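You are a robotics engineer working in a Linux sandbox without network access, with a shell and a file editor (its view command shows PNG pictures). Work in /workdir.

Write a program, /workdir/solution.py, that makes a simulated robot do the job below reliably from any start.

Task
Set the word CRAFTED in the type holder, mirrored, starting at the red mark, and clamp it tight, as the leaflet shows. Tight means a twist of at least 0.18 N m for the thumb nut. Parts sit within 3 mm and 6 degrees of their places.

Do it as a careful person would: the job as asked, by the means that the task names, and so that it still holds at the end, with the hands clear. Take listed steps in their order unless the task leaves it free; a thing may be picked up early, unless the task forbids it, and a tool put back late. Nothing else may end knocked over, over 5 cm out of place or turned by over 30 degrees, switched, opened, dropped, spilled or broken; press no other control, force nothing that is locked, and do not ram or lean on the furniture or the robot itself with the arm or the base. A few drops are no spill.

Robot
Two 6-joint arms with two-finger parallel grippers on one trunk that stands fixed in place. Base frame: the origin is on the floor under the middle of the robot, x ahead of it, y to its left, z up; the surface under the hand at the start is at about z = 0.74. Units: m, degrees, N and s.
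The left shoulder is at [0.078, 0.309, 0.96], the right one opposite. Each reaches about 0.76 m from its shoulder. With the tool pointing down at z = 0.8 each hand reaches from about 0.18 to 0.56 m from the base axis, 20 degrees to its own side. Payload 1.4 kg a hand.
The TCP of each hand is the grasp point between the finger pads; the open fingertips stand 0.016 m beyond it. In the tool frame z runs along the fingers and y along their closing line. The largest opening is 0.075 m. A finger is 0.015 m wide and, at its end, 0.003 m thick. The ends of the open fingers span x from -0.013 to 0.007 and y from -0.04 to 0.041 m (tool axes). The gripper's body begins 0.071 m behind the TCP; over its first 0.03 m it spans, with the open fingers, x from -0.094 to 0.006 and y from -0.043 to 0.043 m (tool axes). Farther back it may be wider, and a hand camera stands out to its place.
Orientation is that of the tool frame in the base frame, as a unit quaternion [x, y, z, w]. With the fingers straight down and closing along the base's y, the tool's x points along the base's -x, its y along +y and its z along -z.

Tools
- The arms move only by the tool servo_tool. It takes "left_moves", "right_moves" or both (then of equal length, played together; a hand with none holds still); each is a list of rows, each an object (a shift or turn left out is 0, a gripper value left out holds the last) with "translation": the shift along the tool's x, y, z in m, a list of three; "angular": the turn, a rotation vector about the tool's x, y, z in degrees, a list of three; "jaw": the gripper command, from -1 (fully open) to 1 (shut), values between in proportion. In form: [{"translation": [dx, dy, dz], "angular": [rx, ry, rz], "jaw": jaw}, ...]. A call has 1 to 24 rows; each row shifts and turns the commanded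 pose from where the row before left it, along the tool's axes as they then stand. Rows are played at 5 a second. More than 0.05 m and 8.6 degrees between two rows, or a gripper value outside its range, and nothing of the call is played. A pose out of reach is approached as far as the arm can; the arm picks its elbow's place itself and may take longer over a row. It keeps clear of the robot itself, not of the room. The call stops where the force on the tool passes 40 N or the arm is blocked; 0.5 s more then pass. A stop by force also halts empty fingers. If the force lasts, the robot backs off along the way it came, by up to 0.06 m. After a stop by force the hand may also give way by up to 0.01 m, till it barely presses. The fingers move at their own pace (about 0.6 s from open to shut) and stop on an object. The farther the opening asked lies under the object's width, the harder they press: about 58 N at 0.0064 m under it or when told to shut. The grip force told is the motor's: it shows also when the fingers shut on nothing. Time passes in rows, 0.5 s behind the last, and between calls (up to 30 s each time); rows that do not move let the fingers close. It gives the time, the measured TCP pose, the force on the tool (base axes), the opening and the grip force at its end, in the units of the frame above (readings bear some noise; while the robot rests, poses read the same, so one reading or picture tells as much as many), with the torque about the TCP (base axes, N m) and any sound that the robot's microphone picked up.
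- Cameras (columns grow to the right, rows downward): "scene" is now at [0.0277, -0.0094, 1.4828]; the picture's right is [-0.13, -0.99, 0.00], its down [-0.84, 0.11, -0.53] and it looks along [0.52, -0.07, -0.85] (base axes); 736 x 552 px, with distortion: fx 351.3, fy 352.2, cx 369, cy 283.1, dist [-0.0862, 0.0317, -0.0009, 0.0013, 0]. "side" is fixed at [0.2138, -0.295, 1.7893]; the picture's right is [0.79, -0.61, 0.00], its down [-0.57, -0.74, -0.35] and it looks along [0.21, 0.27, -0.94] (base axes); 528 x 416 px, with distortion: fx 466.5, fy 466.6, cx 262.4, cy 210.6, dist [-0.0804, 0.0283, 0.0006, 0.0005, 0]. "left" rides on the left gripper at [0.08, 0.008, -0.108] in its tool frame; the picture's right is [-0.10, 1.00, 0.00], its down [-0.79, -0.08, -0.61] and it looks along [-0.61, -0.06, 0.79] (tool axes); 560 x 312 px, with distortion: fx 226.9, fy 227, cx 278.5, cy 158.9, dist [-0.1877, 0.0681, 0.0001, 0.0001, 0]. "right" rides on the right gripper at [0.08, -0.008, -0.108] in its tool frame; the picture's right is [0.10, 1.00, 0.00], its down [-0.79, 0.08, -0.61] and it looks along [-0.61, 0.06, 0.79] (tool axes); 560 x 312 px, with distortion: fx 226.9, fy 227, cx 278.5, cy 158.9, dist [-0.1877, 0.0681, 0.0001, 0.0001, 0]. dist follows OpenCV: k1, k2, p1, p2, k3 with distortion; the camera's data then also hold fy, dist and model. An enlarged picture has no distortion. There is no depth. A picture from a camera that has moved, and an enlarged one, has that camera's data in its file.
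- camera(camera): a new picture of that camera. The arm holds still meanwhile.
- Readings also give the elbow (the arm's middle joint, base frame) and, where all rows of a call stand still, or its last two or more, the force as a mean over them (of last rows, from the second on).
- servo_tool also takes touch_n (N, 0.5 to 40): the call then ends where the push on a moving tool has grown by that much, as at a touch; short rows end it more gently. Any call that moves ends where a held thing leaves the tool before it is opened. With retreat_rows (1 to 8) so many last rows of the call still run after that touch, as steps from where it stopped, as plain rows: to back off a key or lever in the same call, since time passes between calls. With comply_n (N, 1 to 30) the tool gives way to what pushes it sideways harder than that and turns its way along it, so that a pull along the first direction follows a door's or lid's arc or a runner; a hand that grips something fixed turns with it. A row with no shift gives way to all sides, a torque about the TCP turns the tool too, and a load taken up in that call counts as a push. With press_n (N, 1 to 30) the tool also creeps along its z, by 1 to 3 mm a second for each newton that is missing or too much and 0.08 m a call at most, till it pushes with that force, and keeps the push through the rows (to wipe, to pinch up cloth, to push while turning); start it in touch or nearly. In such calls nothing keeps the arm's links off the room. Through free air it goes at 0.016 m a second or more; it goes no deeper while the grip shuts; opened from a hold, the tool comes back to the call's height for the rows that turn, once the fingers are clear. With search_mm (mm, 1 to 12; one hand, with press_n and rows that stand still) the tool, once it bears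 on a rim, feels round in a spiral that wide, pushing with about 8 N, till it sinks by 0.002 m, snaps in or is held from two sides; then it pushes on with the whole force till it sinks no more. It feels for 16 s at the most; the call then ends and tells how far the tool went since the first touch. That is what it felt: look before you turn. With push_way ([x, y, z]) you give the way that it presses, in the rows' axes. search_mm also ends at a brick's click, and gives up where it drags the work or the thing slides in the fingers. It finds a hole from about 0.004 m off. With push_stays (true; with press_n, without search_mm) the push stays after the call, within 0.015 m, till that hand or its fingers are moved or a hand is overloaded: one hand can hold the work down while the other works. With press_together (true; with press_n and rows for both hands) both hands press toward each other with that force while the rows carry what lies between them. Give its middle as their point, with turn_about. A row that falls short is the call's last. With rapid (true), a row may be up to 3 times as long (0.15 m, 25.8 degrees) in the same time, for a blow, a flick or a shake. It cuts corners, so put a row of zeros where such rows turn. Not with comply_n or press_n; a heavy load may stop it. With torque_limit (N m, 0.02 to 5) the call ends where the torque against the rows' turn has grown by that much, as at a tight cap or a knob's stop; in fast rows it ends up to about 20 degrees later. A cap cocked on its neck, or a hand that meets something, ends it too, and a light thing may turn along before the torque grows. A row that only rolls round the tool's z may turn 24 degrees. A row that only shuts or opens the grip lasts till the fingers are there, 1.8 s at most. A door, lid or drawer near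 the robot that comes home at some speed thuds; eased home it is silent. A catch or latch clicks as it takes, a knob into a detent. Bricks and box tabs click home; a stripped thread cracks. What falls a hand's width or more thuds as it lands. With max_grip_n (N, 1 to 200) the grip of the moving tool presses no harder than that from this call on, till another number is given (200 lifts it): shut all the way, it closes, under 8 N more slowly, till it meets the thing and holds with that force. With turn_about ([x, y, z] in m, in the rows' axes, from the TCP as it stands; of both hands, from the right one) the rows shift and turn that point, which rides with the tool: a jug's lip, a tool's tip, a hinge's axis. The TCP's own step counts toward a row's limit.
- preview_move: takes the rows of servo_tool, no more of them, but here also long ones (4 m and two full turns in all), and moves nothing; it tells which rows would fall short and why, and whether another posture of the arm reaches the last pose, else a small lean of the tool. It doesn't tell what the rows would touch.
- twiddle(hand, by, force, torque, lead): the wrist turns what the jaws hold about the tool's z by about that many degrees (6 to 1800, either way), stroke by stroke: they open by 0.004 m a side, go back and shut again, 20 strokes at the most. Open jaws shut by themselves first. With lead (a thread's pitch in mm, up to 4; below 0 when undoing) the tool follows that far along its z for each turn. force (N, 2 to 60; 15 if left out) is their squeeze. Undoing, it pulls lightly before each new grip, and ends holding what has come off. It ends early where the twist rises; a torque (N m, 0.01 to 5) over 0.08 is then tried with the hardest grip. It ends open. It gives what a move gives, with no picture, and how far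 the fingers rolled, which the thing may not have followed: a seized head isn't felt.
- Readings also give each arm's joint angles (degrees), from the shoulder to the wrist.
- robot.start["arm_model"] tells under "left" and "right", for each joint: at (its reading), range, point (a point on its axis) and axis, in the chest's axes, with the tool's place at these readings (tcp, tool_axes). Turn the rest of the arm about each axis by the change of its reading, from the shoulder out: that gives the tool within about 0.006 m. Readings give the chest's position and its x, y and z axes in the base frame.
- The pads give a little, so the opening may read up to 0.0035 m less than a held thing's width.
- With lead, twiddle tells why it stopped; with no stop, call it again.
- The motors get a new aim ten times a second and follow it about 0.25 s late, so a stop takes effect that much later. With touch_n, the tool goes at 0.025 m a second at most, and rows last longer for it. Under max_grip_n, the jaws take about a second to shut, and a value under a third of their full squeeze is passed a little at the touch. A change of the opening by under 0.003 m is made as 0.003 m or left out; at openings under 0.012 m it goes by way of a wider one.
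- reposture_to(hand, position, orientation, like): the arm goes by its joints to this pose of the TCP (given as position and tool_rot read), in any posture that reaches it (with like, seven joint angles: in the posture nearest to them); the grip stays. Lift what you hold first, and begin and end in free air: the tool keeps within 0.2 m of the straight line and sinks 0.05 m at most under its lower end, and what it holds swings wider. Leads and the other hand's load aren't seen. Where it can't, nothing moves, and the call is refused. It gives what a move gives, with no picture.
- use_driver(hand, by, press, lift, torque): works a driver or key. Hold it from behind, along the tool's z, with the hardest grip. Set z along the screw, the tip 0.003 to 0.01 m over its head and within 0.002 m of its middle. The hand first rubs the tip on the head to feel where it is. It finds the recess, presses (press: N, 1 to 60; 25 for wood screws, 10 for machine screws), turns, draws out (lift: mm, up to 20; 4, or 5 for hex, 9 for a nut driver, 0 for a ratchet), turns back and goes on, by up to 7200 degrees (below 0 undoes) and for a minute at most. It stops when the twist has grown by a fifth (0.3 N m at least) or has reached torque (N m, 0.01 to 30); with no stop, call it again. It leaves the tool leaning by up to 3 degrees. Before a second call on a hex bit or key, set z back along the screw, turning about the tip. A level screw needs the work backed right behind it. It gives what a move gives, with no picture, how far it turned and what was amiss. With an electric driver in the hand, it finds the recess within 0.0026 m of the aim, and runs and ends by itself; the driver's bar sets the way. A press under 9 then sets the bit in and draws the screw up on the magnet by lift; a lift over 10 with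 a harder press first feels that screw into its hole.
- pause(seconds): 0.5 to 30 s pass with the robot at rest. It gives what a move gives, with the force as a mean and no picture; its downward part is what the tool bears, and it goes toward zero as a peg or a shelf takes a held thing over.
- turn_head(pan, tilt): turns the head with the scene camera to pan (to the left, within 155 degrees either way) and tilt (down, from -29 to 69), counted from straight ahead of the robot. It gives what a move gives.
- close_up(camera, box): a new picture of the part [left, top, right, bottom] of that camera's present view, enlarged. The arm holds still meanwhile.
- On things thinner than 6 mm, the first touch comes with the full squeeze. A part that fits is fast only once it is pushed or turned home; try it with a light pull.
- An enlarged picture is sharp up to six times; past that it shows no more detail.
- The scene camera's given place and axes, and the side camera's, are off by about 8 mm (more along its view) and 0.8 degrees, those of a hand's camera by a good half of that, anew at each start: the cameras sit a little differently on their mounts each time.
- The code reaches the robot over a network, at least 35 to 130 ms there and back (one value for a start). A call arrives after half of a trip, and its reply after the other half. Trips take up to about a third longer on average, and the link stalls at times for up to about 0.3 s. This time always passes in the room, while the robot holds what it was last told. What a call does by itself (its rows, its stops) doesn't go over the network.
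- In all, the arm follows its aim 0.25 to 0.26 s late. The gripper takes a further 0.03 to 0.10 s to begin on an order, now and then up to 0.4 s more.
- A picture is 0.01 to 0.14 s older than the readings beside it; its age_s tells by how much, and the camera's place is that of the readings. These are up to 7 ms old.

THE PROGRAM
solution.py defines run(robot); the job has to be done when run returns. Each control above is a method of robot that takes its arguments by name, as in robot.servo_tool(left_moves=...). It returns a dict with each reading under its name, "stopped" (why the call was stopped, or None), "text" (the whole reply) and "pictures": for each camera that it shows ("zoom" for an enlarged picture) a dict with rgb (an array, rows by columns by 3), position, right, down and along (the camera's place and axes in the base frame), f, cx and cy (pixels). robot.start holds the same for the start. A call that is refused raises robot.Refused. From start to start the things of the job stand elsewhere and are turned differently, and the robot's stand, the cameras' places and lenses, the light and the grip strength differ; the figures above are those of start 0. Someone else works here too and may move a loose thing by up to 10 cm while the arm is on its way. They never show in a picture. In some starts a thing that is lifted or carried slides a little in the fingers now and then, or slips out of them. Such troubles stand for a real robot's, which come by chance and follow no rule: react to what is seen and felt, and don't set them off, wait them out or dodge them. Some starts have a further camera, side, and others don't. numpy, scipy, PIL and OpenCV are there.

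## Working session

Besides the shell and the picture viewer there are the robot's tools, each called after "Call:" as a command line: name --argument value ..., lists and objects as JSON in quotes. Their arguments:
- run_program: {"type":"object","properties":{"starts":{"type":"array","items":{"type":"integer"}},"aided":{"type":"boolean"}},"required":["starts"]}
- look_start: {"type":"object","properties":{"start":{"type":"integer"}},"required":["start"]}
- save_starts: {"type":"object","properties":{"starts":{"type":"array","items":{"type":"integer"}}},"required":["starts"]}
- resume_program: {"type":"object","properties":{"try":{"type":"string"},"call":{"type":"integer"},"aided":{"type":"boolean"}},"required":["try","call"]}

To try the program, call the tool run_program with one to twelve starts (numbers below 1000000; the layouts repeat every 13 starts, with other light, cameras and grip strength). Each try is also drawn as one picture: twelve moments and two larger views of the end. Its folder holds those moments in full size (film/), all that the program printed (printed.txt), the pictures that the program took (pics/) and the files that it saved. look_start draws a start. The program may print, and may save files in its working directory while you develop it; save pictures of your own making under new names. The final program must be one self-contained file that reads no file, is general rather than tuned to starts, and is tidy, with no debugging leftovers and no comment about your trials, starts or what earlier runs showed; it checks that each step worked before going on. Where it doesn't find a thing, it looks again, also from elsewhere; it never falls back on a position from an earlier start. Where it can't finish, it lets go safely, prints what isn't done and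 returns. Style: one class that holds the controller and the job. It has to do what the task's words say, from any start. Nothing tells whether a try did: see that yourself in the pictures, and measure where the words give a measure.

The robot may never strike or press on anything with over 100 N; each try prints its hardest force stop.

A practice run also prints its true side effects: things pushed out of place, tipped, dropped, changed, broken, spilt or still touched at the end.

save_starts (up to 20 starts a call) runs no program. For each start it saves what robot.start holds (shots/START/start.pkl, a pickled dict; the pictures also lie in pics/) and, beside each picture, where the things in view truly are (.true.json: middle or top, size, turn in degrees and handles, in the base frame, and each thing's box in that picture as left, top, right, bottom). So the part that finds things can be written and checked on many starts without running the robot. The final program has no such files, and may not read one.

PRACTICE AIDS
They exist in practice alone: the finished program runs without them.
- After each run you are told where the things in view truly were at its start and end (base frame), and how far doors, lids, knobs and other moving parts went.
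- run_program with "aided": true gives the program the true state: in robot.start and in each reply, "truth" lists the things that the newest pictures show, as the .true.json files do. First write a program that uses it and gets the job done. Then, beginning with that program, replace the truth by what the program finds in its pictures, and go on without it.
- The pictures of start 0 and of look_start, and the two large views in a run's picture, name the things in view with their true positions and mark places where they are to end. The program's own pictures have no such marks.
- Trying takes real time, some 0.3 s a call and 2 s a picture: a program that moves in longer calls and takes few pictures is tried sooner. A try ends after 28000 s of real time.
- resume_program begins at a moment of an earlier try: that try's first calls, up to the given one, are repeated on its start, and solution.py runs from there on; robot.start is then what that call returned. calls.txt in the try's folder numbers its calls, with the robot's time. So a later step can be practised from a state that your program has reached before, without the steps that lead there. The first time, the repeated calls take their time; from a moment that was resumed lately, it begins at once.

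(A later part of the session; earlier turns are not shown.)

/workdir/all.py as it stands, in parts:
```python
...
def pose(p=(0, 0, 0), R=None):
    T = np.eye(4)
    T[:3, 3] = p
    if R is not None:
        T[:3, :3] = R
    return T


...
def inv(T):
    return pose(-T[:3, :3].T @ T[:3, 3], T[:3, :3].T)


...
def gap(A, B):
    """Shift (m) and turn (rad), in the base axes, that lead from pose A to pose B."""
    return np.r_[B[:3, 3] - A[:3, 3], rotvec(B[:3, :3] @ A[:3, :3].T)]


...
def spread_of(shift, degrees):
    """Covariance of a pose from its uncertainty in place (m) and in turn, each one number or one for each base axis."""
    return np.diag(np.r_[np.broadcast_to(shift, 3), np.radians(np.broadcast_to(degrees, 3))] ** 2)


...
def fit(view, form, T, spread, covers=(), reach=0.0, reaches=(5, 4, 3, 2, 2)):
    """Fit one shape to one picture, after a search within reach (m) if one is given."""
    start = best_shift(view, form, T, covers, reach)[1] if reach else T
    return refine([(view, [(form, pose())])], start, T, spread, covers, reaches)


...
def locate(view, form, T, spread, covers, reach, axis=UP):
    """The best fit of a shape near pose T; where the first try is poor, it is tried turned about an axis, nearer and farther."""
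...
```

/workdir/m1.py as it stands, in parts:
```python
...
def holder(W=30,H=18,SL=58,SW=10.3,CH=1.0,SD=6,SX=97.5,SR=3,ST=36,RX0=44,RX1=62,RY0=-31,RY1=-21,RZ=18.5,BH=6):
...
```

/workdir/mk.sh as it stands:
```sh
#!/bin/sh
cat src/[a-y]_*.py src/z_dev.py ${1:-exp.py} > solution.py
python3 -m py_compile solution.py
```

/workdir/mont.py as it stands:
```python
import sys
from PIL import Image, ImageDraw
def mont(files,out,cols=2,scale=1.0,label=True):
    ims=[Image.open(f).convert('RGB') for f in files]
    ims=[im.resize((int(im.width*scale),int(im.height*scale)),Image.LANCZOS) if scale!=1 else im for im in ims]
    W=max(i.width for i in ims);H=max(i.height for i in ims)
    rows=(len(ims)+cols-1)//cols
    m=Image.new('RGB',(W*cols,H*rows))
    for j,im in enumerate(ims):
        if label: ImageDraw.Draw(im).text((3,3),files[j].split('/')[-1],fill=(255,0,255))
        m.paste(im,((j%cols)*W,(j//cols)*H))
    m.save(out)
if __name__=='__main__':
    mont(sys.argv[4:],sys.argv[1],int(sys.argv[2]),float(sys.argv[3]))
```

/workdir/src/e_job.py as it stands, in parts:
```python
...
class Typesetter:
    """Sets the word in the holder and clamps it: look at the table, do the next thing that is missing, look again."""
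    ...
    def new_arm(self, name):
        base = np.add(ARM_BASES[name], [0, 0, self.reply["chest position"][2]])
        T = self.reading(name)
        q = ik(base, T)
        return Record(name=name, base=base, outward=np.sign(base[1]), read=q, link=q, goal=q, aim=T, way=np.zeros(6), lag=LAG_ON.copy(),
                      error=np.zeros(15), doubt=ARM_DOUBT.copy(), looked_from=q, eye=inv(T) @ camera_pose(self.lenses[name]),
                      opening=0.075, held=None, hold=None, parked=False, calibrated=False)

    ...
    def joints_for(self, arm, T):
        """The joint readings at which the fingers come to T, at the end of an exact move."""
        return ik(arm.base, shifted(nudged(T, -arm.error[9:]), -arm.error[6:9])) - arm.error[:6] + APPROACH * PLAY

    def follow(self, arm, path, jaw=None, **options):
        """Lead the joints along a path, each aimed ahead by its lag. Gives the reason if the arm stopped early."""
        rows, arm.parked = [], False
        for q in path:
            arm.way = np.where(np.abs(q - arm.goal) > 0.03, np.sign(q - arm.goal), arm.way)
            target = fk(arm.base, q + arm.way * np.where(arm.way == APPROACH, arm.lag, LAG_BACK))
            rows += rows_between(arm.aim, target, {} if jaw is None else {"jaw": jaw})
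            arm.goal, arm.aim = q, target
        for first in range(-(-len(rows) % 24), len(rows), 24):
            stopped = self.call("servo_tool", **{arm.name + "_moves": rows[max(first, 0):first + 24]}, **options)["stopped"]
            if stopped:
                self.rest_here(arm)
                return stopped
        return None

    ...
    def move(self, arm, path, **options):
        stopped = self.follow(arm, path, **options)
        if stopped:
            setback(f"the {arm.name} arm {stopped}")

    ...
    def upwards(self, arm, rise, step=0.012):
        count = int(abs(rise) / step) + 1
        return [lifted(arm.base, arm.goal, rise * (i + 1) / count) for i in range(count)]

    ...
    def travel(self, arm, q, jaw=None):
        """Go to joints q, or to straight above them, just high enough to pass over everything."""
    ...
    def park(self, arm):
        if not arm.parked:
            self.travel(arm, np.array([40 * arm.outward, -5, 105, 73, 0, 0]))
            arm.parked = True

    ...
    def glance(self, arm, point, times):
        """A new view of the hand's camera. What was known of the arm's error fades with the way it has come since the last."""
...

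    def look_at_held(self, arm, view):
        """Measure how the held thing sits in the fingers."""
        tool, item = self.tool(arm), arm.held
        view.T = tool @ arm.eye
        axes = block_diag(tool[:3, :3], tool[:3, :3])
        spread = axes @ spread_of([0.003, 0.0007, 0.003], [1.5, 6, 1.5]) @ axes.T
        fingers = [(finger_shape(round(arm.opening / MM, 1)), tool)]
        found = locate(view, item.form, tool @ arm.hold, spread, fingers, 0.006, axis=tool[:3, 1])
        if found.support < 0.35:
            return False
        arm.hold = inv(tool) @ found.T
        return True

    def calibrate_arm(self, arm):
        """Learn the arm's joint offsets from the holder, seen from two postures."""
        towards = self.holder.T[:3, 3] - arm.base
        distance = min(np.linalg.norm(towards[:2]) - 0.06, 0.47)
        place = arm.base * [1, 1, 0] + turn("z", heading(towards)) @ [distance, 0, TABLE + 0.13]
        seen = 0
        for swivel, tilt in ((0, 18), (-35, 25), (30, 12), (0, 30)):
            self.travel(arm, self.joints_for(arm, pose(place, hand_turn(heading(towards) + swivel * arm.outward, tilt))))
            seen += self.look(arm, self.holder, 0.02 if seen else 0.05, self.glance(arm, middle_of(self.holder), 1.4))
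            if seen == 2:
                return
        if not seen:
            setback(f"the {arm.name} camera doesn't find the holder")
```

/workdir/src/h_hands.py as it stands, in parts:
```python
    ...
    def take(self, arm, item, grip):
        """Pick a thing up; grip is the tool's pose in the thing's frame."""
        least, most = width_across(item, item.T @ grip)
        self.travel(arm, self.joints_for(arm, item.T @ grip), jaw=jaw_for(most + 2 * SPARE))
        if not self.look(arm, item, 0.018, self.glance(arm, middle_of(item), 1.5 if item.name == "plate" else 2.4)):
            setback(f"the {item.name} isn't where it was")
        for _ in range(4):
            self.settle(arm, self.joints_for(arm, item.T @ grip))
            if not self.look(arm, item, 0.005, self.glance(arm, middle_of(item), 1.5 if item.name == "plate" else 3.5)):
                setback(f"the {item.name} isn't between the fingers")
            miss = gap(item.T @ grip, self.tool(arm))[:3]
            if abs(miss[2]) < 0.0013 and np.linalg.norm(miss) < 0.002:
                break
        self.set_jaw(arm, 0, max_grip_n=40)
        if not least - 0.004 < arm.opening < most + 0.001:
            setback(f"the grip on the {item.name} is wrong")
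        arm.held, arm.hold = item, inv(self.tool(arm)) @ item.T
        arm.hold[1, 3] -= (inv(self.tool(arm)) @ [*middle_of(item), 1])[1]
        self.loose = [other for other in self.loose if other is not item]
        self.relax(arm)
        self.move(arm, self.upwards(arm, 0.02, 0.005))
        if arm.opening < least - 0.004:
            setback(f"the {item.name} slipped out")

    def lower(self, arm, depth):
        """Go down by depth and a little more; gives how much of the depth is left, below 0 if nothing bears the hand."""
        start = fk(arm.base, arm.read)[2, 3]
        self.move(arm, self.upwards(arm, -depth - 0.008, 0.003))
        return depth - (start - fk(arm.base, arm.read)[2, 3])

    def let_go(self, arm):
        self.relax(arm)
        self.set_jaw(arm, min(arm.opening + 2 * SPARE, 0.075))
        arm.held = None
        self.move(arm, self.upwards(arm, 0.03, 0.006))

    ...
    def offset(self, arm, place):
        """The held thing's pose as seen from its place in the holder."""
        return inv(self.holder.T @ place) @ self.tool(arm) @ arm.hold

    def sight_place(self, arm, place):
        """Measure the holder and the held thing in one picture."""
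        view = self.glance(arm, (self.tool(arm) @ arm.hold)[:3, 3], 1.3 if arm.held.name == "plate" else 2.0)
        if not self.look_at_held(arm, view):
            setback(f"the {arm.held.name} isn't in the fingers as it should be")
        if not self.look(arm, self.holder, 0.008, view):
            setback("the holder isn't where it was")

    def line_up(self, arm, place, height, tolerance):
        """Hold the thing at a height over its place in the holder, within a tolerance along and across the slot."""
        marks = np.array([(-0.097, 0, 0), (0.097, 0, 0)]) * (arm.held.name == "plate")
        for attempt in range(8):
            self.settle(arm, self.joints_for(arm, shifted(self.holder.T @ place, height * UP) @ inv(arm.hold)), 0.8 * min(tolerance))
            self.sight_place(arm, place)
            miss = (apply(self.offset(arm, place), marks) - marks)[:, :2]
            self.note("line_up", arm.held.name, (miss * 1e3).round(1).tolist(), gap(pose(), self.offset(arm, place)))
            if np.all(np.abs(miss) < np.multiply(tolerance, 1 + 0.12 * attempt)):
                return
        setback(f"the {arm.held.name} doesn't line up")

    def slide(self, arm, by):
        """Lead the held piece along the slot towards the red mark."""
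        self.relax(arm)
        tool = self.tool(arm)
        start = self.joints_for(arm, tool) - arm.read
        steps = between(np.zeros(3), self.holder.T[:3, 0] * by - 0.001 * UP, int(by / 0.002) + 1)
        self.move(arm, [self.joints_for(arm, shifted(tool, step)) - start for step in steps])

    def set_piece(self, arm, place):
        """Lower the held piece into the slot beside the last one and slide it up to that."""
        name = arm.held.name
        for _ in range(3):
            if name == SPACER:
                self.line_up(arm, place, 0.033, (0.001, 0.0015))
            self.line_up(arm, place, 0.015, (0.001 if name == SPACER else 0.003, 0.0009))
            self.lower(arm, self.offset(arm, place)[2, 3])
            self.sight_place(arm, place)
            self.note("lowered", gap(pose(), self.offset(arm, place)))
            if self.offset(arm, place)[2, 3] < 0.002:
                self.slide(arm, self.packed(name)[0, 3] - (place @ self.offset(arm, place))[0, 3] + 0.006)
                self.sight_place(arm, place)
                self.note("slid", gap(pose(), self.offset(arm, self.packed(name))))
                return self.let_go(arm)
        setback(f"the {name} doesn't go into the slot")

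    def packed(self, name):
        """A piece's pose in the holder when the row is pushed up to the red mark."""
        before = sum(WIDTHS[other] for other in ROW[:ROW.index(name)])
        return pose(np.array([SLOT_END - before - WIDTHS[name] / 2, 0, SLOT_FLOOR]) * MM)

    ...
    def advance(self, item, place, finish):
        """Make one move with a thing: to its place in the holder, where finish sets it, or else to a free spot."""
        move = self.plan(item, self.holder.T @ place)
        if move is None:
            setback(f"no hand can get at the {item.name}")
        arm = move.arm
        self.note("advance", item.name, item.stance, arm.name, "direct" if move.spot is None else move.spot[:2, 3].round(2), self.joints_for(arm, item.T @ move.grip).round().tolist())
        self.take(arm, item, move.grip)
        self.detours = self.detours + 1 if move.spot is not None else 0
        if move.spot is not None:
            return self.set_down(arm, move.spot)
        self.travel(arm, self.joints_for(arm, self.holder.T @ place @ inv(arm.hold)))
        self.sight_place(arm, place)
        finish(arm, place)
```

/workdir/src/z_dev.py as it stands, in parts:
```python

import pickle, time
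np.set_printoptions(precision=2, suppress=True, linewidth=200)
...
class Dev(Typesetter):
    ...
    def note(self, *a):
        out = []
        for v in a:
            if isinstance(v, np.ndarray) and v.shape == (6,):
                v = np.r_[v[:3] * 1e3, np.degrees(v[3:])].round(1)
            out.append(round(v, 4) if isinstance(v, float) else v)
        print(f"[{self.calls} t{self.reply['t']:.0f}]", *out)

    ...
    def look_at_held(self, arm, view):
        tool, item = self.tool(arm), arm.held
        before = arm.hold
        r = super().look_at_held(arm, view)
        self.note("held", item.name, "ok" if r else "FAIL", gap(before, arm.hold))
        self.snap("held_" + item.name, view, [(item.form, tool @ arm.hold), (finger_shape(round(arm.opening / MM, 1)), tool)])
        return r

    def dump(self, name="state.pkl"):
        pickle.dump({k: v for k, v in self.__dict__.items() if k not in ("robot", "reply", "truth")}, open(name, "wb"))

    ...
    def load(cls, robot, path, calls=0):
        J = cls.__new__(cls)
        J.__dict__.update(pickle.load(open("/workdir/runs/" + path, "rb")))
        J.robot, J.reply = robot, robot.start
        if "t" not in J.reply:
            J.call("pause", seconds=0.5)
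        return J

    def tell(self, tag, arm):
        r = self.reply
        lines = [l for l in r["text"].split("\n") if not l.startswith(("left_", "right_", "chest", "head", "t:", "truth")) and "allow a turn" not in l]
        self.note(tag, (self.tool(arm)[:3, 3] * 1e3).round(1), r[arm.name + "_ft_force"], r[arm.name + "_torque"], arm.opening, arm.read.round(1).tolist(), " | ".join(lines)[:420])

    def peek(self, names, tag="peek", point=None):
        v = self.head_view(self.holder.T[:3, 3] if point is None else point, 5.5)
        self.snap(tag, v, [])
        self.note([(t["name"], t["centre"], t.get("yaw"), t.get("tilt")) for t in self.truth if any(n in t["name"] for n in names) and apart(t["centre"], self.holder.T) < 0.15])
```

Call:
run_program --starts '[0]' --aided true

```text
start 0: the program ran to its end; ended at 729 s after 421 calls; force stops 0; side effects: none; picture: runs/013_start0/film.png
truly, at the start (base frame, m): type holder middle [0.501, -0.076, 0.758], turned -95.0 degrees; brass letter c middle [0.577, 0.231, 0.761], turned -21.0 degrees; brass letter r middle [0.648, 0.182, 0.755], turned -161.0 degrees; brass letter a middle [0.408, 0.007, 0.755], turned 15.0 degrees; brass letter f middle [0.655, 0.124, 0.755], turned 46.0 degrees; brass letter t middle [0.56, 0.11, 0.761], turned 84.0 degrees; brass letter e middle [0.415, 0.222, 0.755], turned -82.0 degrees; brass letter d middle [0.593, 0.165, 0.761], turned -85.0 degrees; blank spacer middle [0.657, -0.394, 0.752], turned -180.0 degrees; clamp plate middle [0.575, -0.335, 0.756], turned -90.0 degrees; thumb nut middle [0.505, -0.33, 0.751], turned 90.0 degrees; thumb nut middle [0.384, -0.284, 0.745], turned -113.0 degrees; clamp plate board middle [0.54, -0.335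, 0.747], turned -90.0 degrees; yellow duster middle [0.541, 0.434, 0.75], its own corners [[0.682, 0.357, 0.741], [0.617, 0.542, 0.741], [0.438, 0.536, 0.743], [0.431, 0.359, 0.741]], 58% lying open; brass letter p middle [0.487, 0.165, 0.761], turned 88.0 degrees; brass letter g middle [0.54, 0.165, 0.761], turned -95.0 degrees
truly, at the end (base frame, m): type holder middle [0.501, -0.076, 0.758], turned -95.0 degrees; brass letter c middle [0.497, -0.127, 0.765], turned -95.0 degrees; brass letter r middle [0.498, -0.112, 0.765], turned -95.0 degrees; brass letter a middle [0.5, -0.096, 0.765], turned -95.0 degrees; brass letter f middle [0.501, -0.081, 0.765], turned -95.0 degrees; brass letter t middle [0.502, -0.068, 0.765], turned -95.0 degrees; brass letter e middle [0.504, -0.055, 0.765], turned -95.0 degrees; brass letter d middle [0.505, -0.041, 0.765], turned -95.0 degrees; blank spacer middle [0.506, -0.026, 0.762], turned -95.0 degrees; clamp plate middle [0.575, -0.335, 0.756], turned -90.0 degrees; thumb nut middle [0.505, -0.33, 0.751], turned 90.0 degrees; thumb nut middle [0.384, -0.284, 0.745], turned -113.0 degrees; yellow duster middle [0.541, 0.434, 0.75], its own corners [[0.682, 0.357, 0.741], [0.617, 0.542, 0.741], [0.438, 0.536, 0.743], [0.431, 0.359, 0.741]], 58% lying open; clamp plate board middle [0.54, -0.335, 0.747], turned -90.0 degrees; brass letter p middle [0.487, 0.165, 0.761], turned 88.0 degrees
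ect [-4.0, 31.0, 117.0, 23.0, -30.0, 77.0]
[316 t525] held E ok [-0.1 -0.1 -0.1  0.  -0.4  0. ]
[321 t539] held E ok [-0.2 -0.   0.2  0.   0.3  0.4]
[321 t539] line_up E [[-0.8, 0.1], [-0.8, 0.1]] [-0.8  0.1 13.3  0.7  0.9 -0. ]
[323 t542] held E ok [-0.2 -0.1 -0.   0.2 -0.5 -0.1]
[323 t542] lowered [-2.9 -0.2  0.8  0.4  0.7 -0.3]
[326 t545] held E ok [-0.1 -0.   0.   0.2 -0.2  0.3]
[326 t545] slid [-1.5  0.2  0.9 -0.6  0.6  0.2]
[333 t553] row [('T', -1.1), ('E', -1.2)] ['P', 'nut', 'nut', 'spacer', 'G', 'D', 'unknown']
[333 t553] advance D upright left direct [-9.0, 67.0, 48.0, 54.0, -30.0, 74.0]
[349 t584] held D ok [-1.4 -0.   0.9  0.2 -0.3  0.4]
[354 t599] held D ok [ 0.   0.1 -0.3 -0.2 -0.4 -0.1]
[354 t599] line_up D [[-6.7, -0.6], [-6.7, -0.6]] [-6.7 -0.6 13.6 -0.8  0.1  0.6]
[356 t603] held D ok [-0.2  0.   0.4 -0.2  0.4  0.1]
[356 t603] line_up D [[1.6, -1.2], [1.6, -1.2]] [ 1.6 -1.2 13.7  0.3  0.6 -0.5]
[361 t617] held D ok [-0.1  0.  -0.  -0.2 -0.1 -0.2]
[361 t617] line_up D [[-0.2, 0.1], [-0.2, 0.1]] [-0.2  0.1 13.9  0.2 -0.1  0.2]
[363 t620] held D ok [ 0.1 -0.1 -0.2  0.4 -0.2  0.1]
[363 t620] lowered [-1.   0.4  0.7  0.   0.2 -0. ]
[366 t623] held D ok [-1.2  0.   1.2 -0.3 -0.9  0.1]
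[366 t623] slid [ 0.   0.4  0.3 -0.3 -0.4  0.9]
[374 t631] row [('E', -0.4), ('D', -0.8)] ['P', 'nut', 'nut', 'spacer', 'G', 'unknown']
[374 t631] advance spacer upright right direct [-10.0, 60.0, 68.0, 11.0, 7.0, -8.0]
[389 t660] held spacer ok [-0.1 -0.2  0.4 -0.1 -0.1 -0.4]
[393 t671] held spacer ok [-0.1  0.  -0.  -0.1 -0.9  0.2]
[393 t671] line_up spacer [[-0.3, 0.5], [-0.3, 0.5]] [-0.3  0.5 34.8  0.1  0.9 -0.3]
[398 t685] held spacer ok [-1.6 -0.1  0.4  0.8 -4.6  1.1]
[398 t685] line_up spacer [[0.3, 1.2], [0.3, 1.2]] [ 0.3  1.2 16.5 -0.4  4.8 -1.8]
[403 t700] held spacer ok [ 0.8  0.1  0.6 -0.3  4.1 -0.8]
[403 t700] line_up spacer [[1.7, 0.9], [1.7, 0.9]] [ 1.7  0.9 14.5 -0.2 -4.2  0.6]
[406 t708] held spacer ok [-0.8 -0.   0.1  0.1 -2.8  0.3]
[406 t708] line_up spacer [[0.5, 1.3], [0.5, 1.3]] [ 0.5  1.3 16.2 -0.3  3.1 -0.7]
[409 t716] held spacer ok [ 0.8  0.1 -0.7 -0.3  0.7  0.4]
[409 t716] line_up spacer [[1.1, 0.3], [1.1, 0.3]] [ 1.1  0.3 16.  -0.3 -0.5 -0.4]
[411 t718] held spacer ok [ 1.7  1.5  0.3 -0.2 -1.4 -0.6]
[411 t718] lowered [ 2.3 -1.3  0.2 -0.5  1.   0.2]
[414 t720] held spacer ok [-1.1  0.3  1.6  0.1 -0.3 -0.4]
[414 t720] slid [-1.6 -1.6 -0.2 -0.2  1.6  0.7]
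[421 t729] row [('D', -0.9), ('spacer', -1.1)] ['P', 'nut', 'nut', 'G', 'unknown']
```

```bash
cd /workdir; grep -v " held " runs/013_start0/printed.txt | cut -c1-130 | sed 's/\], \[[-0-9., ]*\]\]/]/' | head -62; ls runs/013_start0/*.pkl | tail -2; cd runs/013_start0; python3 ../../mont.py ../../pics/m.png 3 1.0 v0393_look* v0393_held* v0398_held* v0403_held* v0411_held* v0414_held* v0361_held* v0363_look* v0366_held*
```

```text
[44 t46] row [] ['unknown', 'G', 'C', 'T', 'D', 'P', 'E', 'F', 'A', 'R', 'nut', 'nut', 'spacer']
[44 t46] advance C upright left direct [-4.0, 41.0, 109.0, -17.0, -13.0, 11.0]
[60 t79] line_up C [[-2.2, 2.9] [-2.2  2.9 18.3  0.3 -0.5  0.2]
[62 t83] line_up C [[2.0, -1.6] [ 2.  -1.6 14.9 -0.  -0.3 -0.3]
[67 t97] line_up C [[-0.2, -0.8] [-0.2 -0.8 14.3 -0.2  0.2 -0. ]
[69 t100] lowered [-3.5  0.3  0.5 -0.2  0.8 -0.6]
[72 t103] slid [-4.1 -0.2  0.7 -0.9  1.6  0.5]
[81 t112] row [('C', -0.2)] ['T', 'D', 'P', 'E', 'A', 'R', 'nut', 'nut', 'spacer', 'G', 'F', 'unknown']
[81 t112] advance R upright left [0.35 0.12] [-14.0, 68.0, 47.0, 35.0, 14.0, -30.0]
[106 t153] row [('C', -0.2)] ['T', 'P', 'A', 'nut', 'nut', 'spacer', 'G', 'F', 'D', 'E', 'R', 'unknown']
[106 t153] advance R upright right direct [54.0, 59.0, 63.0, 41.0, -3.0, 11.0]
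[123 t184] line_up R [[-2.4, -0.5] [-2.4 -0.5 16.5  1.1 -0.1  0.4]
[125 t187] lowered [-1.2 -0.1  1.9  1.4 -0.2 -0.1]
[128 t190] slid [0.8 0.3 2.2 1.6 0.2 0.3]
[136 t198] row [('C', -0.0), ('R', -1.2)] ['T', 'P', 'A', 'nut', 'nut', 'spacer', 'G', 'D', 'E', 'F', 'unknown']
[136 t198] advance A upright left direct [-54.0, 41.0, 109.0, 2.0, 46.0, -59.0]
[156 t242] line_up A [[2.5, -0.5] [ 2.5 -0.5 14.1 -0.   0.  -0.3]
[158 t244] lowered [ 3.1  0.4 -0.3  0.5  2.7  0.1]
[161 t247] slid [-3.5  0.3  0.1 -0.5  6.  -0. ]
[169 t255] row [('R', 0.0), ('A', -1.2)] ['T', 'P', 'nut', 'nut', 'spacer', 'G', 'D', 'E', 'F', 'unknown']
[169 t255] advance F upright left [ 0.32 -0.04] [-14.0, 69.0, 48.0, 28.0, -18.0, 25.0]
[191 t295] row [('R', 0.0), ('A', -1.2)] ['T', 'P', 'nut', 'nut', 'spacer', 'G', 'D', 'E', 'F', 'unknown']
[191 t295] advance F upright right direct [43.0, 35.0, 108.0, 37.0, 17.0, -91.0]
[205 t322] line_up F [[-0.6, -0.2] [-0.6 -0.2 15.5  0.6  0.5  0.3]
[207 t324] lowered [ 2.1 -0.3  1.8 -0.2 -0.   0. ]
[210 t327] slid [ 4.5  0.2  1.8  0.  -5.   1.2]
[220 t336] row [('A', -0.4), ('F', -0.4)] ['T', 'P', 'nut', 'nut', 'spacer', 'G', 'D', 'E', 'unknown']
[220 t336] advance T upright left [0.32 0.12] [-21.0, 63.0, 55.0, 44.0, 3.0, -16.0]
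[247 t381] row [('A', -0.4), ('F', -0.4)] ['P', 'nut', 'nut', 'spacer', 'G', 'D', 'E', 'T', 'unknown']
[247 t381] advance T upright right direct [57.0, 61.0, 58.0, 61.0, 16.0, -93.0]
[268 t425] line_up T [[-2.5, -1.2] [-2.5 -1.2 16.5  0.3 -0.4  0.3]
[273 t440] line_up T [[2.9, 1.1] [ 2.9  1.1 17.1  0.2 -1.2 -0.3]
[278 t455] line_up T [[2.0, -0.7] [ 2.  -0.7 13.4  0.8 -0.6 -0.5]
[280 t457] lowered [ 3.2 -0.3  2.2 -0.7 -1.  -1. ]
[285 t473] line_up T [[2.2, -3.7] [ 2.2 -3.7 12.9 -0.3 -4.7 -0.2]
[288 t480] line_up T [[1.0, 0.5] [ 1.   0.5 15.5  0.1  3.7  0.1]
[290 t483] lowered [ 0.8 -0.3  2.4 -1.4  5.8  0.1]
[293 t491] line_up T [[1.3, -0.1] [ 1.3 -0.1 14.9  0.3 -3.8  0. ]
[295 t493] lowered [-0.1 -0.1  1.9 -0.4 -0.2 -0.1]
[298 t496] slid [ 2.   0.2  1.8 -0.3 -0.2 -0.2]
[305 t504] row [('F', -0.6), ('T', -0.5)] ['P', 'nut', 'nut', 'spacer', 'G', 'D', 'E', 'unknown']
[305 t504] advance E upright left direct [-4.0, 31.0, 117.0, 23.0, -30.0, 77.0]
[321 t539] line_up E [[-0.8, 0.1] [-0.8  0.1 13.3  0.7  0.9 -0. ]
[323 t542] lowered [-2.9 -0.2  0.8  0.4  0.7 -0.3]
[326 t545] slid [-1.5  0.2  0.9 -0.6  0.6  0.2]
[333 t553] row [('T', -1.1), ('E', -1.2)] ['P', 'nut', 'nut', 'spacer', 'G', 'D', 'unknown']
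[333 t553] advance D upright left direct [-9.0, 67.0, 48.0, 54.0, -30.0, 74.0]
[354 t599] line_up D [[-6.7, -0.6] [-6.7 -0.6 13.6 -0.8  0.1  0.6]
[356 t603] line_up D [[1.6, -1.2] [ 1.6 -1.2 13.7  0.3  0.6 -0.5]
[361 t617] line_up D [[-0.2, 0.1] [-0.2  0.1 13.9  0.2 -0.1  0.2]
[363 t620] lowered [-1.   0.4  0.7  0.   0.2 -0. ]
[366 t623] slid [ 0.   0.4  0.3 -0.3 -0.4  0.9]
[374 t631] row [('E', -0.4), ('D', -0.8)] ['P', 'nut', 'nut', 'spacer', 'G', 'unknown']
[374 t631] advance spacer upright right direct [-10.0, 60.0, 68.0, 11.0, 7.0, -8.0]
[393 t671] line_up spacer [[-0.3, 0.5] [-0.3  0.5 34.8  0.1  0.9 -0.3]
[398 t685] line_up spacer [[0.3, 1.2] [ 0.3  1.2 16.5 -0.4  4.8 -1.8]
[403 t700] line_up spacer [[1.7, 0.9] [ 1.7  0.9 14.5 -0.2 -4.2  0.6]
[406 t708] line_up spacer [[0.5, 1.3] [ 0.5  1.3 16.2 -0.3  3.1 -0.7]
[409 t716] line_up spacer [[1.1, 0.3] [ 1.1  0.3 16.  -0.3 -0.5 -0.4]
[411 t718] lowered [ 2.3 -1.3  0.2 -0.5  1.   0.2]
[414 t720] slid [-1.6 -1.6 -0.2 -0.2  1.6  0.7]
[421 t729] row [('D', -0.9), ('spacer', -1.1)] ['P', 'nut', 'nut', 'G', 'unknown']
runs/013_start0/s44.pkl
runs/013_start0/s81.pkl
```

View /workdir/pics/m.png

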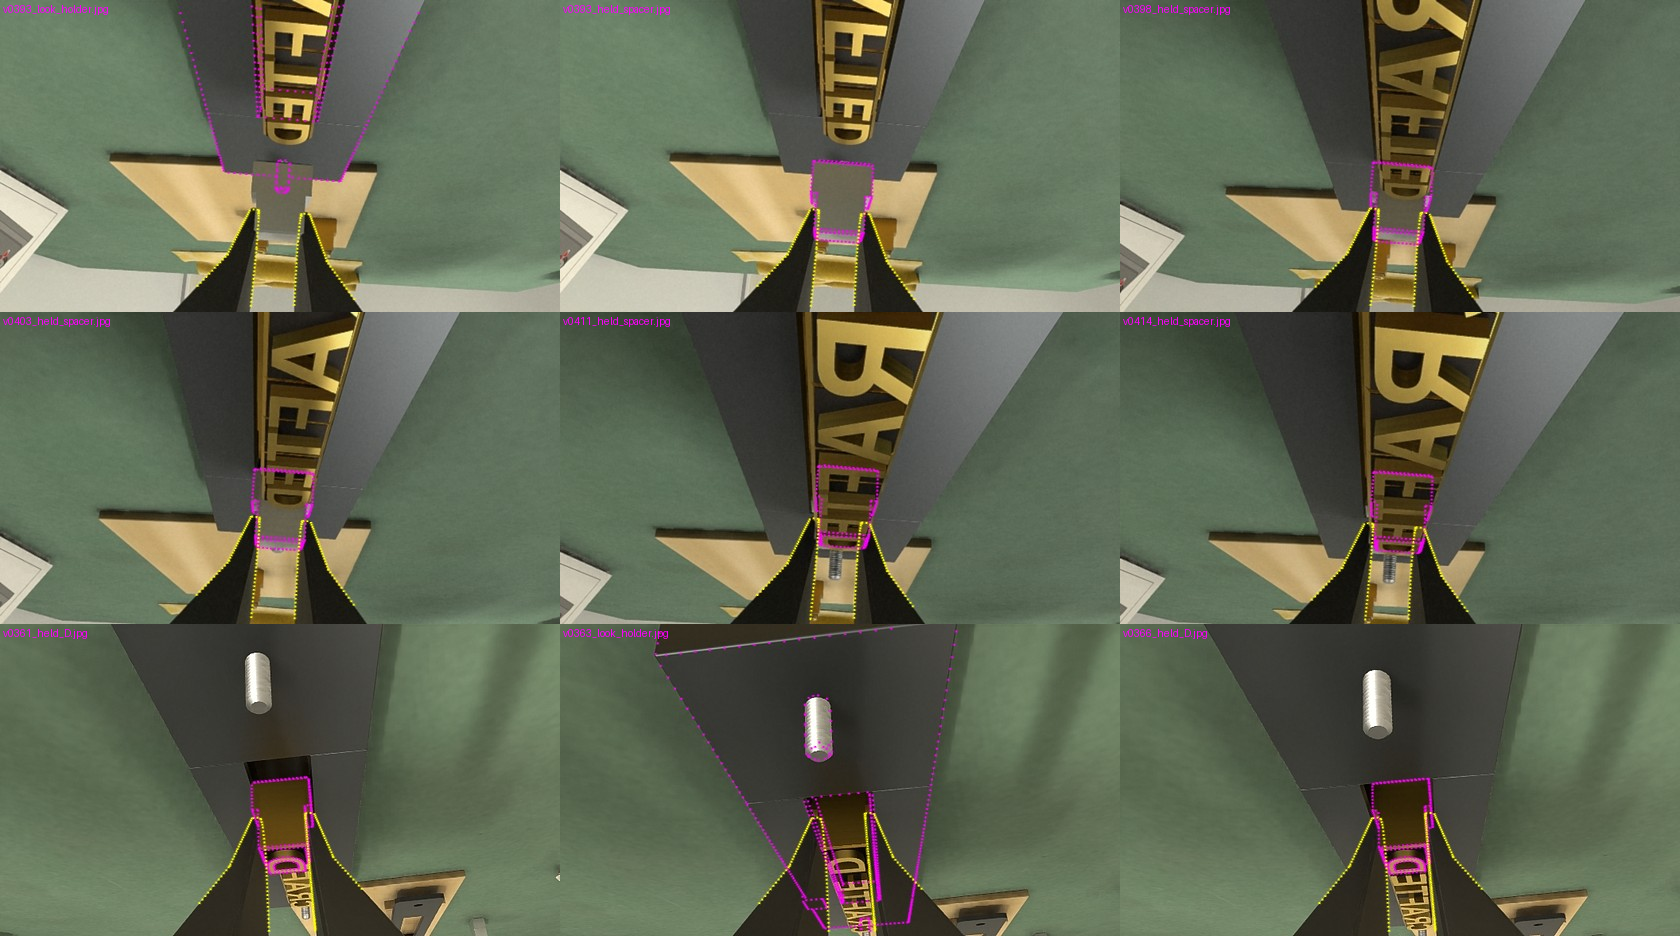

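```bash
cd /workdir && python3 - <<'EOF'
p='src/e_job.py';s=open(p).read()
old=s[s.index('    def look_at_held('):s.index('    def calibrate_arm(')]
new='''    def look_at_held(self, arm, view):
        """Measure how the held thing sits in the fingers; once that is known, only a clearly better fit replaces it."""
        tool, item = self.tool(arm), arm.held
        view.T, item.T = tool @ arm.eye, tool @ arm.hold
        axes, covers = block_diag(tool[:3, :3], tool[:3, :3]), self.covers(arm, item)
        free, firm = (axes @ spread_of(*size) @ axes.T for size in (([0.002, 0.0007, 0.002], [1.5, 5, 1.5]), (0.0002, 0.3)))
        found = locate(view, item.form, item.T, free, covers, 0.006, axis=tool[:3, 1])
        if arm.hold_known:
            same = fit(view, item.form, item.T, firm, covers, reaches=(3, 2, 2))
            found = found if found.support > same.support + 0.1 else same
        if found.support < 0.3:
            return False
        arm.hold, arm.hold_known = inv(tool) @ found.T, True
        return True

'''
s=s.replace(old,new).replace("held=None, hold=None,","held=None, hold=None, hold_known=False,")
open(p,'w').write(s)
p='src/h_hands.py';s=open(p).read()
s=s.replace("arm.held, arm.hold = item, inv(self.tool(arm)) @ item.T","arm.held, arm.hold, arm.hold_known = item, inv(self.tool(arm)) @ item.T, False")
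s=s.replace('''            self.lower(arm, self.offset(arm, place)[2, 3])
            self.sight_place(arm, place)
            self.note("lowered", gap(pose(), self.offset(arm, place)))
            if self.offset(arm, place)[2, 3] < 0.002:
                self.slide(arm, self.packed(name)[0, 3] - (place @ self.offset(arm, place))[0, 3] + 0.006)
                self.sight_place(arm, place)
                self.note("slid", gap(pose(), self.offset(arm, self.packed(name))))
                return self.let_go(arm)
''','''            left = self.lower(arm, self.offset(arm, place)[2, 3])
            self.note("lowered", left)
            if left < 0.004:
                self.slide(arm, self.packed(name)[0, 3] - place[0, 3] + 0.008)
                return self.let_go(arm)
''')
s=s.replace('''        self.travel(arm, self.joints_for(arm, self.holder.T @ place @ inv(arm.hold)))
        self.sight_place(arm, place)
''','''        self.travel(arm, self.joints_for(arm, self.holder.T @ place @ inv(arm.hold)))
        if item.name != "plate":
            self.look_at_held(arm, self.glance(arm, self.tool(arm)[:3, 3], 3.5))
        self.sight_place(arm, place)
''')
s=s.replace('''(miss * 1e3).round(1).tolist(), gap''','''(miss * 1e3).round(1).tolist() if marks.any() else "", gap''')
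open(p,'w').write(s)
p='src/z_dev.py';s=open(p).read()
s=s.replace('''        self.note("held", item.name''','''        if self.loud or not r or np.linalg.norm(gap(before, arm.hold)[:3]) > 0.002: self.note("held", item.name''')
s=s.replace('''        J.robot, J.reply = robot, robot.start
''','''        J.robot, J.reply = robot, robot.start
        for k, v in Typesetter(Record(start=pickle.load(open("/workdir/shots/0/start.pkl", "rb")))).__dict__.items():
            J.__dict__.setdefault(k, v)
''')
s+='''
    def follow(self, arm, path, jaw=None, **options):
        before = arm.read
        r = super().follow(arm, path, jaw, **options)
        with open("moves.pkl", "ab") as f:
            pickle.dump(dict(arm=arm.name, before=before, path=np.array(path), way=arm.way, lag=arm.lag, read=arm.read, held=arm.held and arm.held.name,
                             by=sys._getframe(2).f_code.co_name), f)
        return r
'''
s=s.replace("import pickle, time","import pickle, time, sys")
open(p,'w').write(s)
EOF
cat > exp.py <<'EOF'


def run(robot):
    J = Dev.load(robot, "013_start0/s421.pkl"); J.loud = True
    def finish(arm, place):
        J.line_up(arm, place, 0.0165, (0.0005, 0.0005))
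        J.dump("hover.pkl"); J.note("hover")
        for k in range(4):
            J.move(arm, J.upwards(arm, -0.007, 0.002)); J.tell("down", arm)
            J.sight_place(arm, place); J.note(gap(pose(), J.offset(arm, place)))
        J.let_go(arm); J.park(arm)
        J.peek(["plate", "holder"])
        J.dump("placed.pkl")
    J.advance(J.plate, pose([0, 0, 0.025]), finish)
EOF
./mk.sh
```

```text
(no output)
```

Call:
resume_program --try "013_start0" --call 421 --aided true

```text
start 0: the program ran to its end; ended at 848 s after 53 calls; force stops 0; side effects: none; picture: runs/014_start0/film.png
truly, at the start (base frame, m): type holder middle [0.501, -0.076, 0.758], turned -95.0 degrees; brass letter c middle [0.577, 0.231, 0.761], turned -21.0 degrees; brass letter r middle [0.648, 0.182, 0.755], turned -161.0 degrees; brass letter a middle [0.408, 0.007, 0.755], turned 15.0 degrees; brass letter f middle [0.655, 0.124, 0.755], turned 46.0 degrees; brass letter t middle [0.56, 0.11, 0.761], turned 84.0 degrees; brass letter e middle [0.415, 0.222, 0.755], turned -82.0 degrees; brass letter d middle [0.593, 0.165, 0.761], turned -85.0 degrees; blank spacer middle [0.657, -0.394, 0.752], turned -180.0 degrees; clamp plate middle [0.575, -0.335, 0.756], turned -90.0 degrees; thumb nut middle [0.505, -0.33, 0.751], turned 90.0 degrees; thumb nut middle [0.384, -0.284, 0.745], turned -113.0 degrees; clamp plate board middle [0.54, -0.335, 0.747], turned -90.0 degrees; yellow duster middle [0.541, 0.434, 0.75], its own corners [[0.682, 0.357, 0.741], [0.617, 0.542, 0.741], [0.438, 0.536, 0.743], [0.431, 0.359, 0.741]], 58% lying open; brass letter p middle [0.487, 0.165, 0.761], turned 88.0 degrees; brass letter g middle [0.54, 0.165, 0.761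], turned -95.0 degrees
truly, at the end (base frame, m): type holder middle [0.501, -0.076, 0.758], turned -95.0 degrees; brass letter c middle [0.496, -0.127, 0.765], turned -96.0 degrees; brass letter r middle [0.498, -0.112, 0.765], turned -95.0 degrees; brass letter a middle [0.499, -0.096, 0.765], turned -95.0 degrees; brass letter f middle [0.501, -0.081, 0.765], turned -95.0 degrees; brass letter t middle [0.502, -0.068, 0.765], turned -95.0 degrees; brass letter e middle [0.504, -0.055, 0.765], turned -95.0 degrees; brass letter d middle [0.505, -0.041, 0.765], turned -95.0 degrees; blank spacer middle [0.506, -0.026, 0.762], turned -95.0 degrees; clamp plate middle [0.502, -0.076, 0.764], turned 85.0 degrees; thumb nut middle [0.505, -0.33, 0.751], turned 90.0 degrees; thumb nut middle [0.384, -0.284, 0.745], turned -113.0 degrees; yellow duster middle [0.541, 0.434, 0.75], its own corners [[0.682, 0.357, 0.741], [0.617, 0.542, 0.741], [0.438, 0.536, 0.743], [0.431, 0.359, 0.741]], 58% lying open; clamp plate board middle [0.54, -0.335, 0.747], turned -90.0 degrees; brass letter p middle [0.487, 0.165, 0.761], turned 88.0 degrees
 [-0.8  2.4 -1.8  0.8 -0.6  0.2]
[442 t776] line_up plate [[-2.3, 0.2], [-2.4, 0.4]] [-2.3  0.3 14.9  0.7  1.   0.1]
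[447 t791] held plate ok [ 0.   0.   0.1  0.1  0.1 -0. ]
[447 t791] look r holder ok item [-0.3  0.7  0.  -0.   0.   0.1] tool [ 0.5 -1.1 -0.   0.2 -0.5 -0.1]
[447 t791] line_up plate [[1.9, 1.2], [1.9, 0.4]] [ 1.9  0.8 16.3  0.3  0.4 -0.2]
[451 t802] held plate ok [ 0.  0.  0.  0. -0. -0.]
[451 t802] look r holder ok item [ 0.6 -0.8 -0.   0.   0.  -0.1] tool [-0.9  1.5  0.4 -0.1 -0.6  0.1]
[451 t802] line_up plate [[-0.6, -0.3], [-0.6, -1.0]] [-0.6 -0.6 16.4  0.5  0.  -0.2]
[456 t817] held plate ok [-0.   0.1  0.1  0.1 -0.  -0. ]
[456 t817] look r holder ok item [-0.4  0.9  0.  -0.   0.   0.1] tool [ 0.7 -1.4 -0.1  0.2 -0.1 -0.1]
[456 t817] line_up plate [[2.8, 2.6], [2.8, 0.9]] [ 2.8  1.8 16.7  0.   0.5 -0.5]
[461 t832] held plate ok [-0.  -0.1 -0.   0.   0.  -0. ]
[461 t832] look r holder ok item [ 0.5 -0.9 -0.   0.1  0.  -0.2] tool [-0.7  1.3 -0.  -0.2 -0.2  0.1]
[461 t832] line_up plate [[-0.4, 0.1], [-0.4, -0.7]] [-0.4 -0.3 17.   0.2 -0.1 -0.2]
[461 t832] hover
[462 t833] down [489.9 -68.4 785.1] [-4.1, -1.6, 4.1] [-0.08, 0.02, 0.03] 0.0373 [26.7, 57.5, 62.1, 52.4, 13.8, -56.7] 
[463 t833] held plate ok [-0.  -0.   0.   0.  -0.1 -0. ]
[463 t833] look r holder ok item [ 0.3 -0.6  0.7 -0.1  0.   0.2] tool [-1.4  0.6 -5.8  0.3  0.3 -0. ]
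[463 t833] [-0.4 -3.7  3.9 -0.7  0.  -0.4]
[464 t836] down [488.7 -67.8 779. ] [-1.2, -0.3, 7.0] [-0.16, 0.0, 0.01] 0.0373 [26.7, 57.5, 62.1, 52.4, 13.8, -56.7] 
[465 t836] held plate ok [-0.  -0.1 -0.  -0.  -0.  -0. ]
[465 t836] look r holder ok item [-0.  -1.2  0.  -0.   0.   0.1] tool [ 0.1  1.6  0.1  0.1 -0.2  0. ]
[465 t836] [-3.3 -3.7  3.7 -0.5  0.2 -0.5]
[466 t837] down [489.1 -65.9 778.6] [-10.5, -4.7, 7.5] [-0.1, -0.15, 0.03] 0.0373 [26.6, 57.7, 61.9, 52.4, 13.9, -56.4] 
[467 t837] held plate ok [-0.  -0.   0.   0.   0.1  0. ]
[467 t837] look r holder ok item [ 0.1 -0.  -0.   0.   0.   0.1] tool [-0.   0.   0.3 -0.1 -0.2 -0. ]
[467 t837] [-3.6 -3.4  3.5 -0.3 -0.  -0.7]
[468 t839] down [489.7 -65.5 771.5] [-7.3, -2.7, 8.8] [-0.06, -0.2, 0.03] 0.0373 [26.6, 58.7, 61.8, 51.7, 13.9, -56.3] 
[469 t839] held plate ok [-0.1  0.  -0.3 -0.5  3.4  0.3]
[469 t839] look r holder ok item [-0.3  0.2 -0.1 -0.3 -0.2  0.3] tool [ 0.5 -0.1  1.   1.4  1.3 -0.2]
[469 t839] [-4.  -2.1 -2.3 -2.6 -2.  -1.4]
[474 t848] [('type holder', [0.501, -0.076, 0.758], -95.0, 0), ('clamp plate', [0.502, -0.076, 0.764], 85.0, 0)]
```

```bash
cd /workdir; head -20 runs/014_start0/printed.txt | cut -c1-140; cd runs/014_start0; ls | head -50 | tr '\n' ' '; python3 ../../mont.py ../../pics/m.png 3 1.0 $(ls v*look_plate* | head -2) v0461_look* v0461_held* v0463_look* v0467_look* v0469_look* v0469_held* v0474*
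```

```text
[421 t729] advance plate upright right direct [-4.0, 66.0, 49.0, 63.0, -15.0, 86.0]
[423 t733] look r plate ok item [-0.3 -0.6 -0.8 -0.5 -0.1  0.1] tool [ 0.9  2.2  2.6  0.8 -0.   0. ]
[425 t737] look r plate ok item [ 0.2 -0.3  0.   0.   0.1 -0.1] tool [-0.3  0.5 -0.  -0.  -0.1  0.1]
[427 t740] look r plate ok item [-1.2  0.2  0.1 -0.2 -0.5  0.1] tool [ 1.  -0.2 -0.1  0.1  0.4 -0. ]
[429 t744] look r plate ok item [-0.3 -0.5 -0.2  0.1 -0.2 -0.1] tool [ 0.3  0.6  0.2 -0.   0.1  0.1]
[431 t748] look r plate ok item [ 0.2  0.5 -0.1  0.   0.5  0.1] tool [-0.1 -0.6  0.3 -0.  -0.4 -0.1]
[437 t762] held plate ok [-0.1 -0.2 -0.4  0.1  0.   0.7]
[437 t762] look r holder ok item [-0.5  0.5 -0.   0.  -0.  -0. ] tool [ 1.6 -3.7  1.1 -1.2  1.3 -0.2]
[442 t776] held plate ok [ 0.   0.1  0.   0.   0.2 -0.1]
[442 t776] look r holder ok item [ 0.3 -1.   0.1 -0.1  0.  -0.2] tool [-0.8  2.4 -1.8  0.8 -0.6  0.2]
[442 t776] line_up plate [[-2.3, 0.2], [-2.4, 0.4]] [-2.3  0.3 14.9  0.7  1.   0.1]
[447 t791] held plate ok [ 0.   0.   0.1  0.1  0.1 -0. ]
[447 t791] look r holder ok item [-0.3  0.7  0.  -0.   0.   0.1] tool [ 0.5 -1.1 -0.   0.2 -0.5 -0.1]
[447 t791] line_up plate [[1.9, 1.2], [1.9, 0.4]] [ 1.9  0.8 16.3  0.3  0.4 -0.2]
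[451 t802] held plate ok [ 0.  0.  0.  0. -0. -0.]
[451 t802] look r holder ok item [ 0.6 -0.8 -0.   0.   0.  -0.1] tool [-0.9  1.5  0.4 -0.1 -0.6  0.1]
[451 t802] line_up plate [[-0.6, -0.3], [-0.6, -1.0]] [-0.6 -0.6 16.4  0.5  0.  -0.2]
[456 t817] held plate ok [-0.   0.1  0.1  0.1 -0.  -0. ]
[456 t817] look r holder ok item [-0.4  0.9  0.  -0.   0.   0.1] tool [ 0.7 -1.4 -0.1  0.2 -0.1 -0.1]
[456 t817] line_up plate [[2.8, 2.6], [2.8, 0.9]] [ 2.8  1.8 16.7  0.   0.5 -0.5]
calls.txt film film.png hover.pkl moves.pkl pics placed.pkl printed.txt solution.py v0423_look_plate.jpg v0425_look_plate.jpg v0427_look_plate.jpg v0429_look_plate.jpg v0431_look_plate.jpg v0437_held_plate.jpg v0437_look_holder.jpg v0442_held_plate.jpg v0442_look_holder.jpg v0447_held_plate.jpg v0447_look_holder.jpg v0451_held_plate.jpg v0451_look_holder.jpg v0456_held_plate.jpg v0456_look_holder.jpg v0461_held_plate.jpg v0461_look_holder.jpg v0463_held_plate.jpg v0463_look_holder.jpg v0465_held_plate.jpg v0465_look_holder.jpg v0467_held_plate.jpg v0467_look_holder.jpg v0469_held_plate.jpg v0469_look_holder.jpg v0474_peek.jpg 
```

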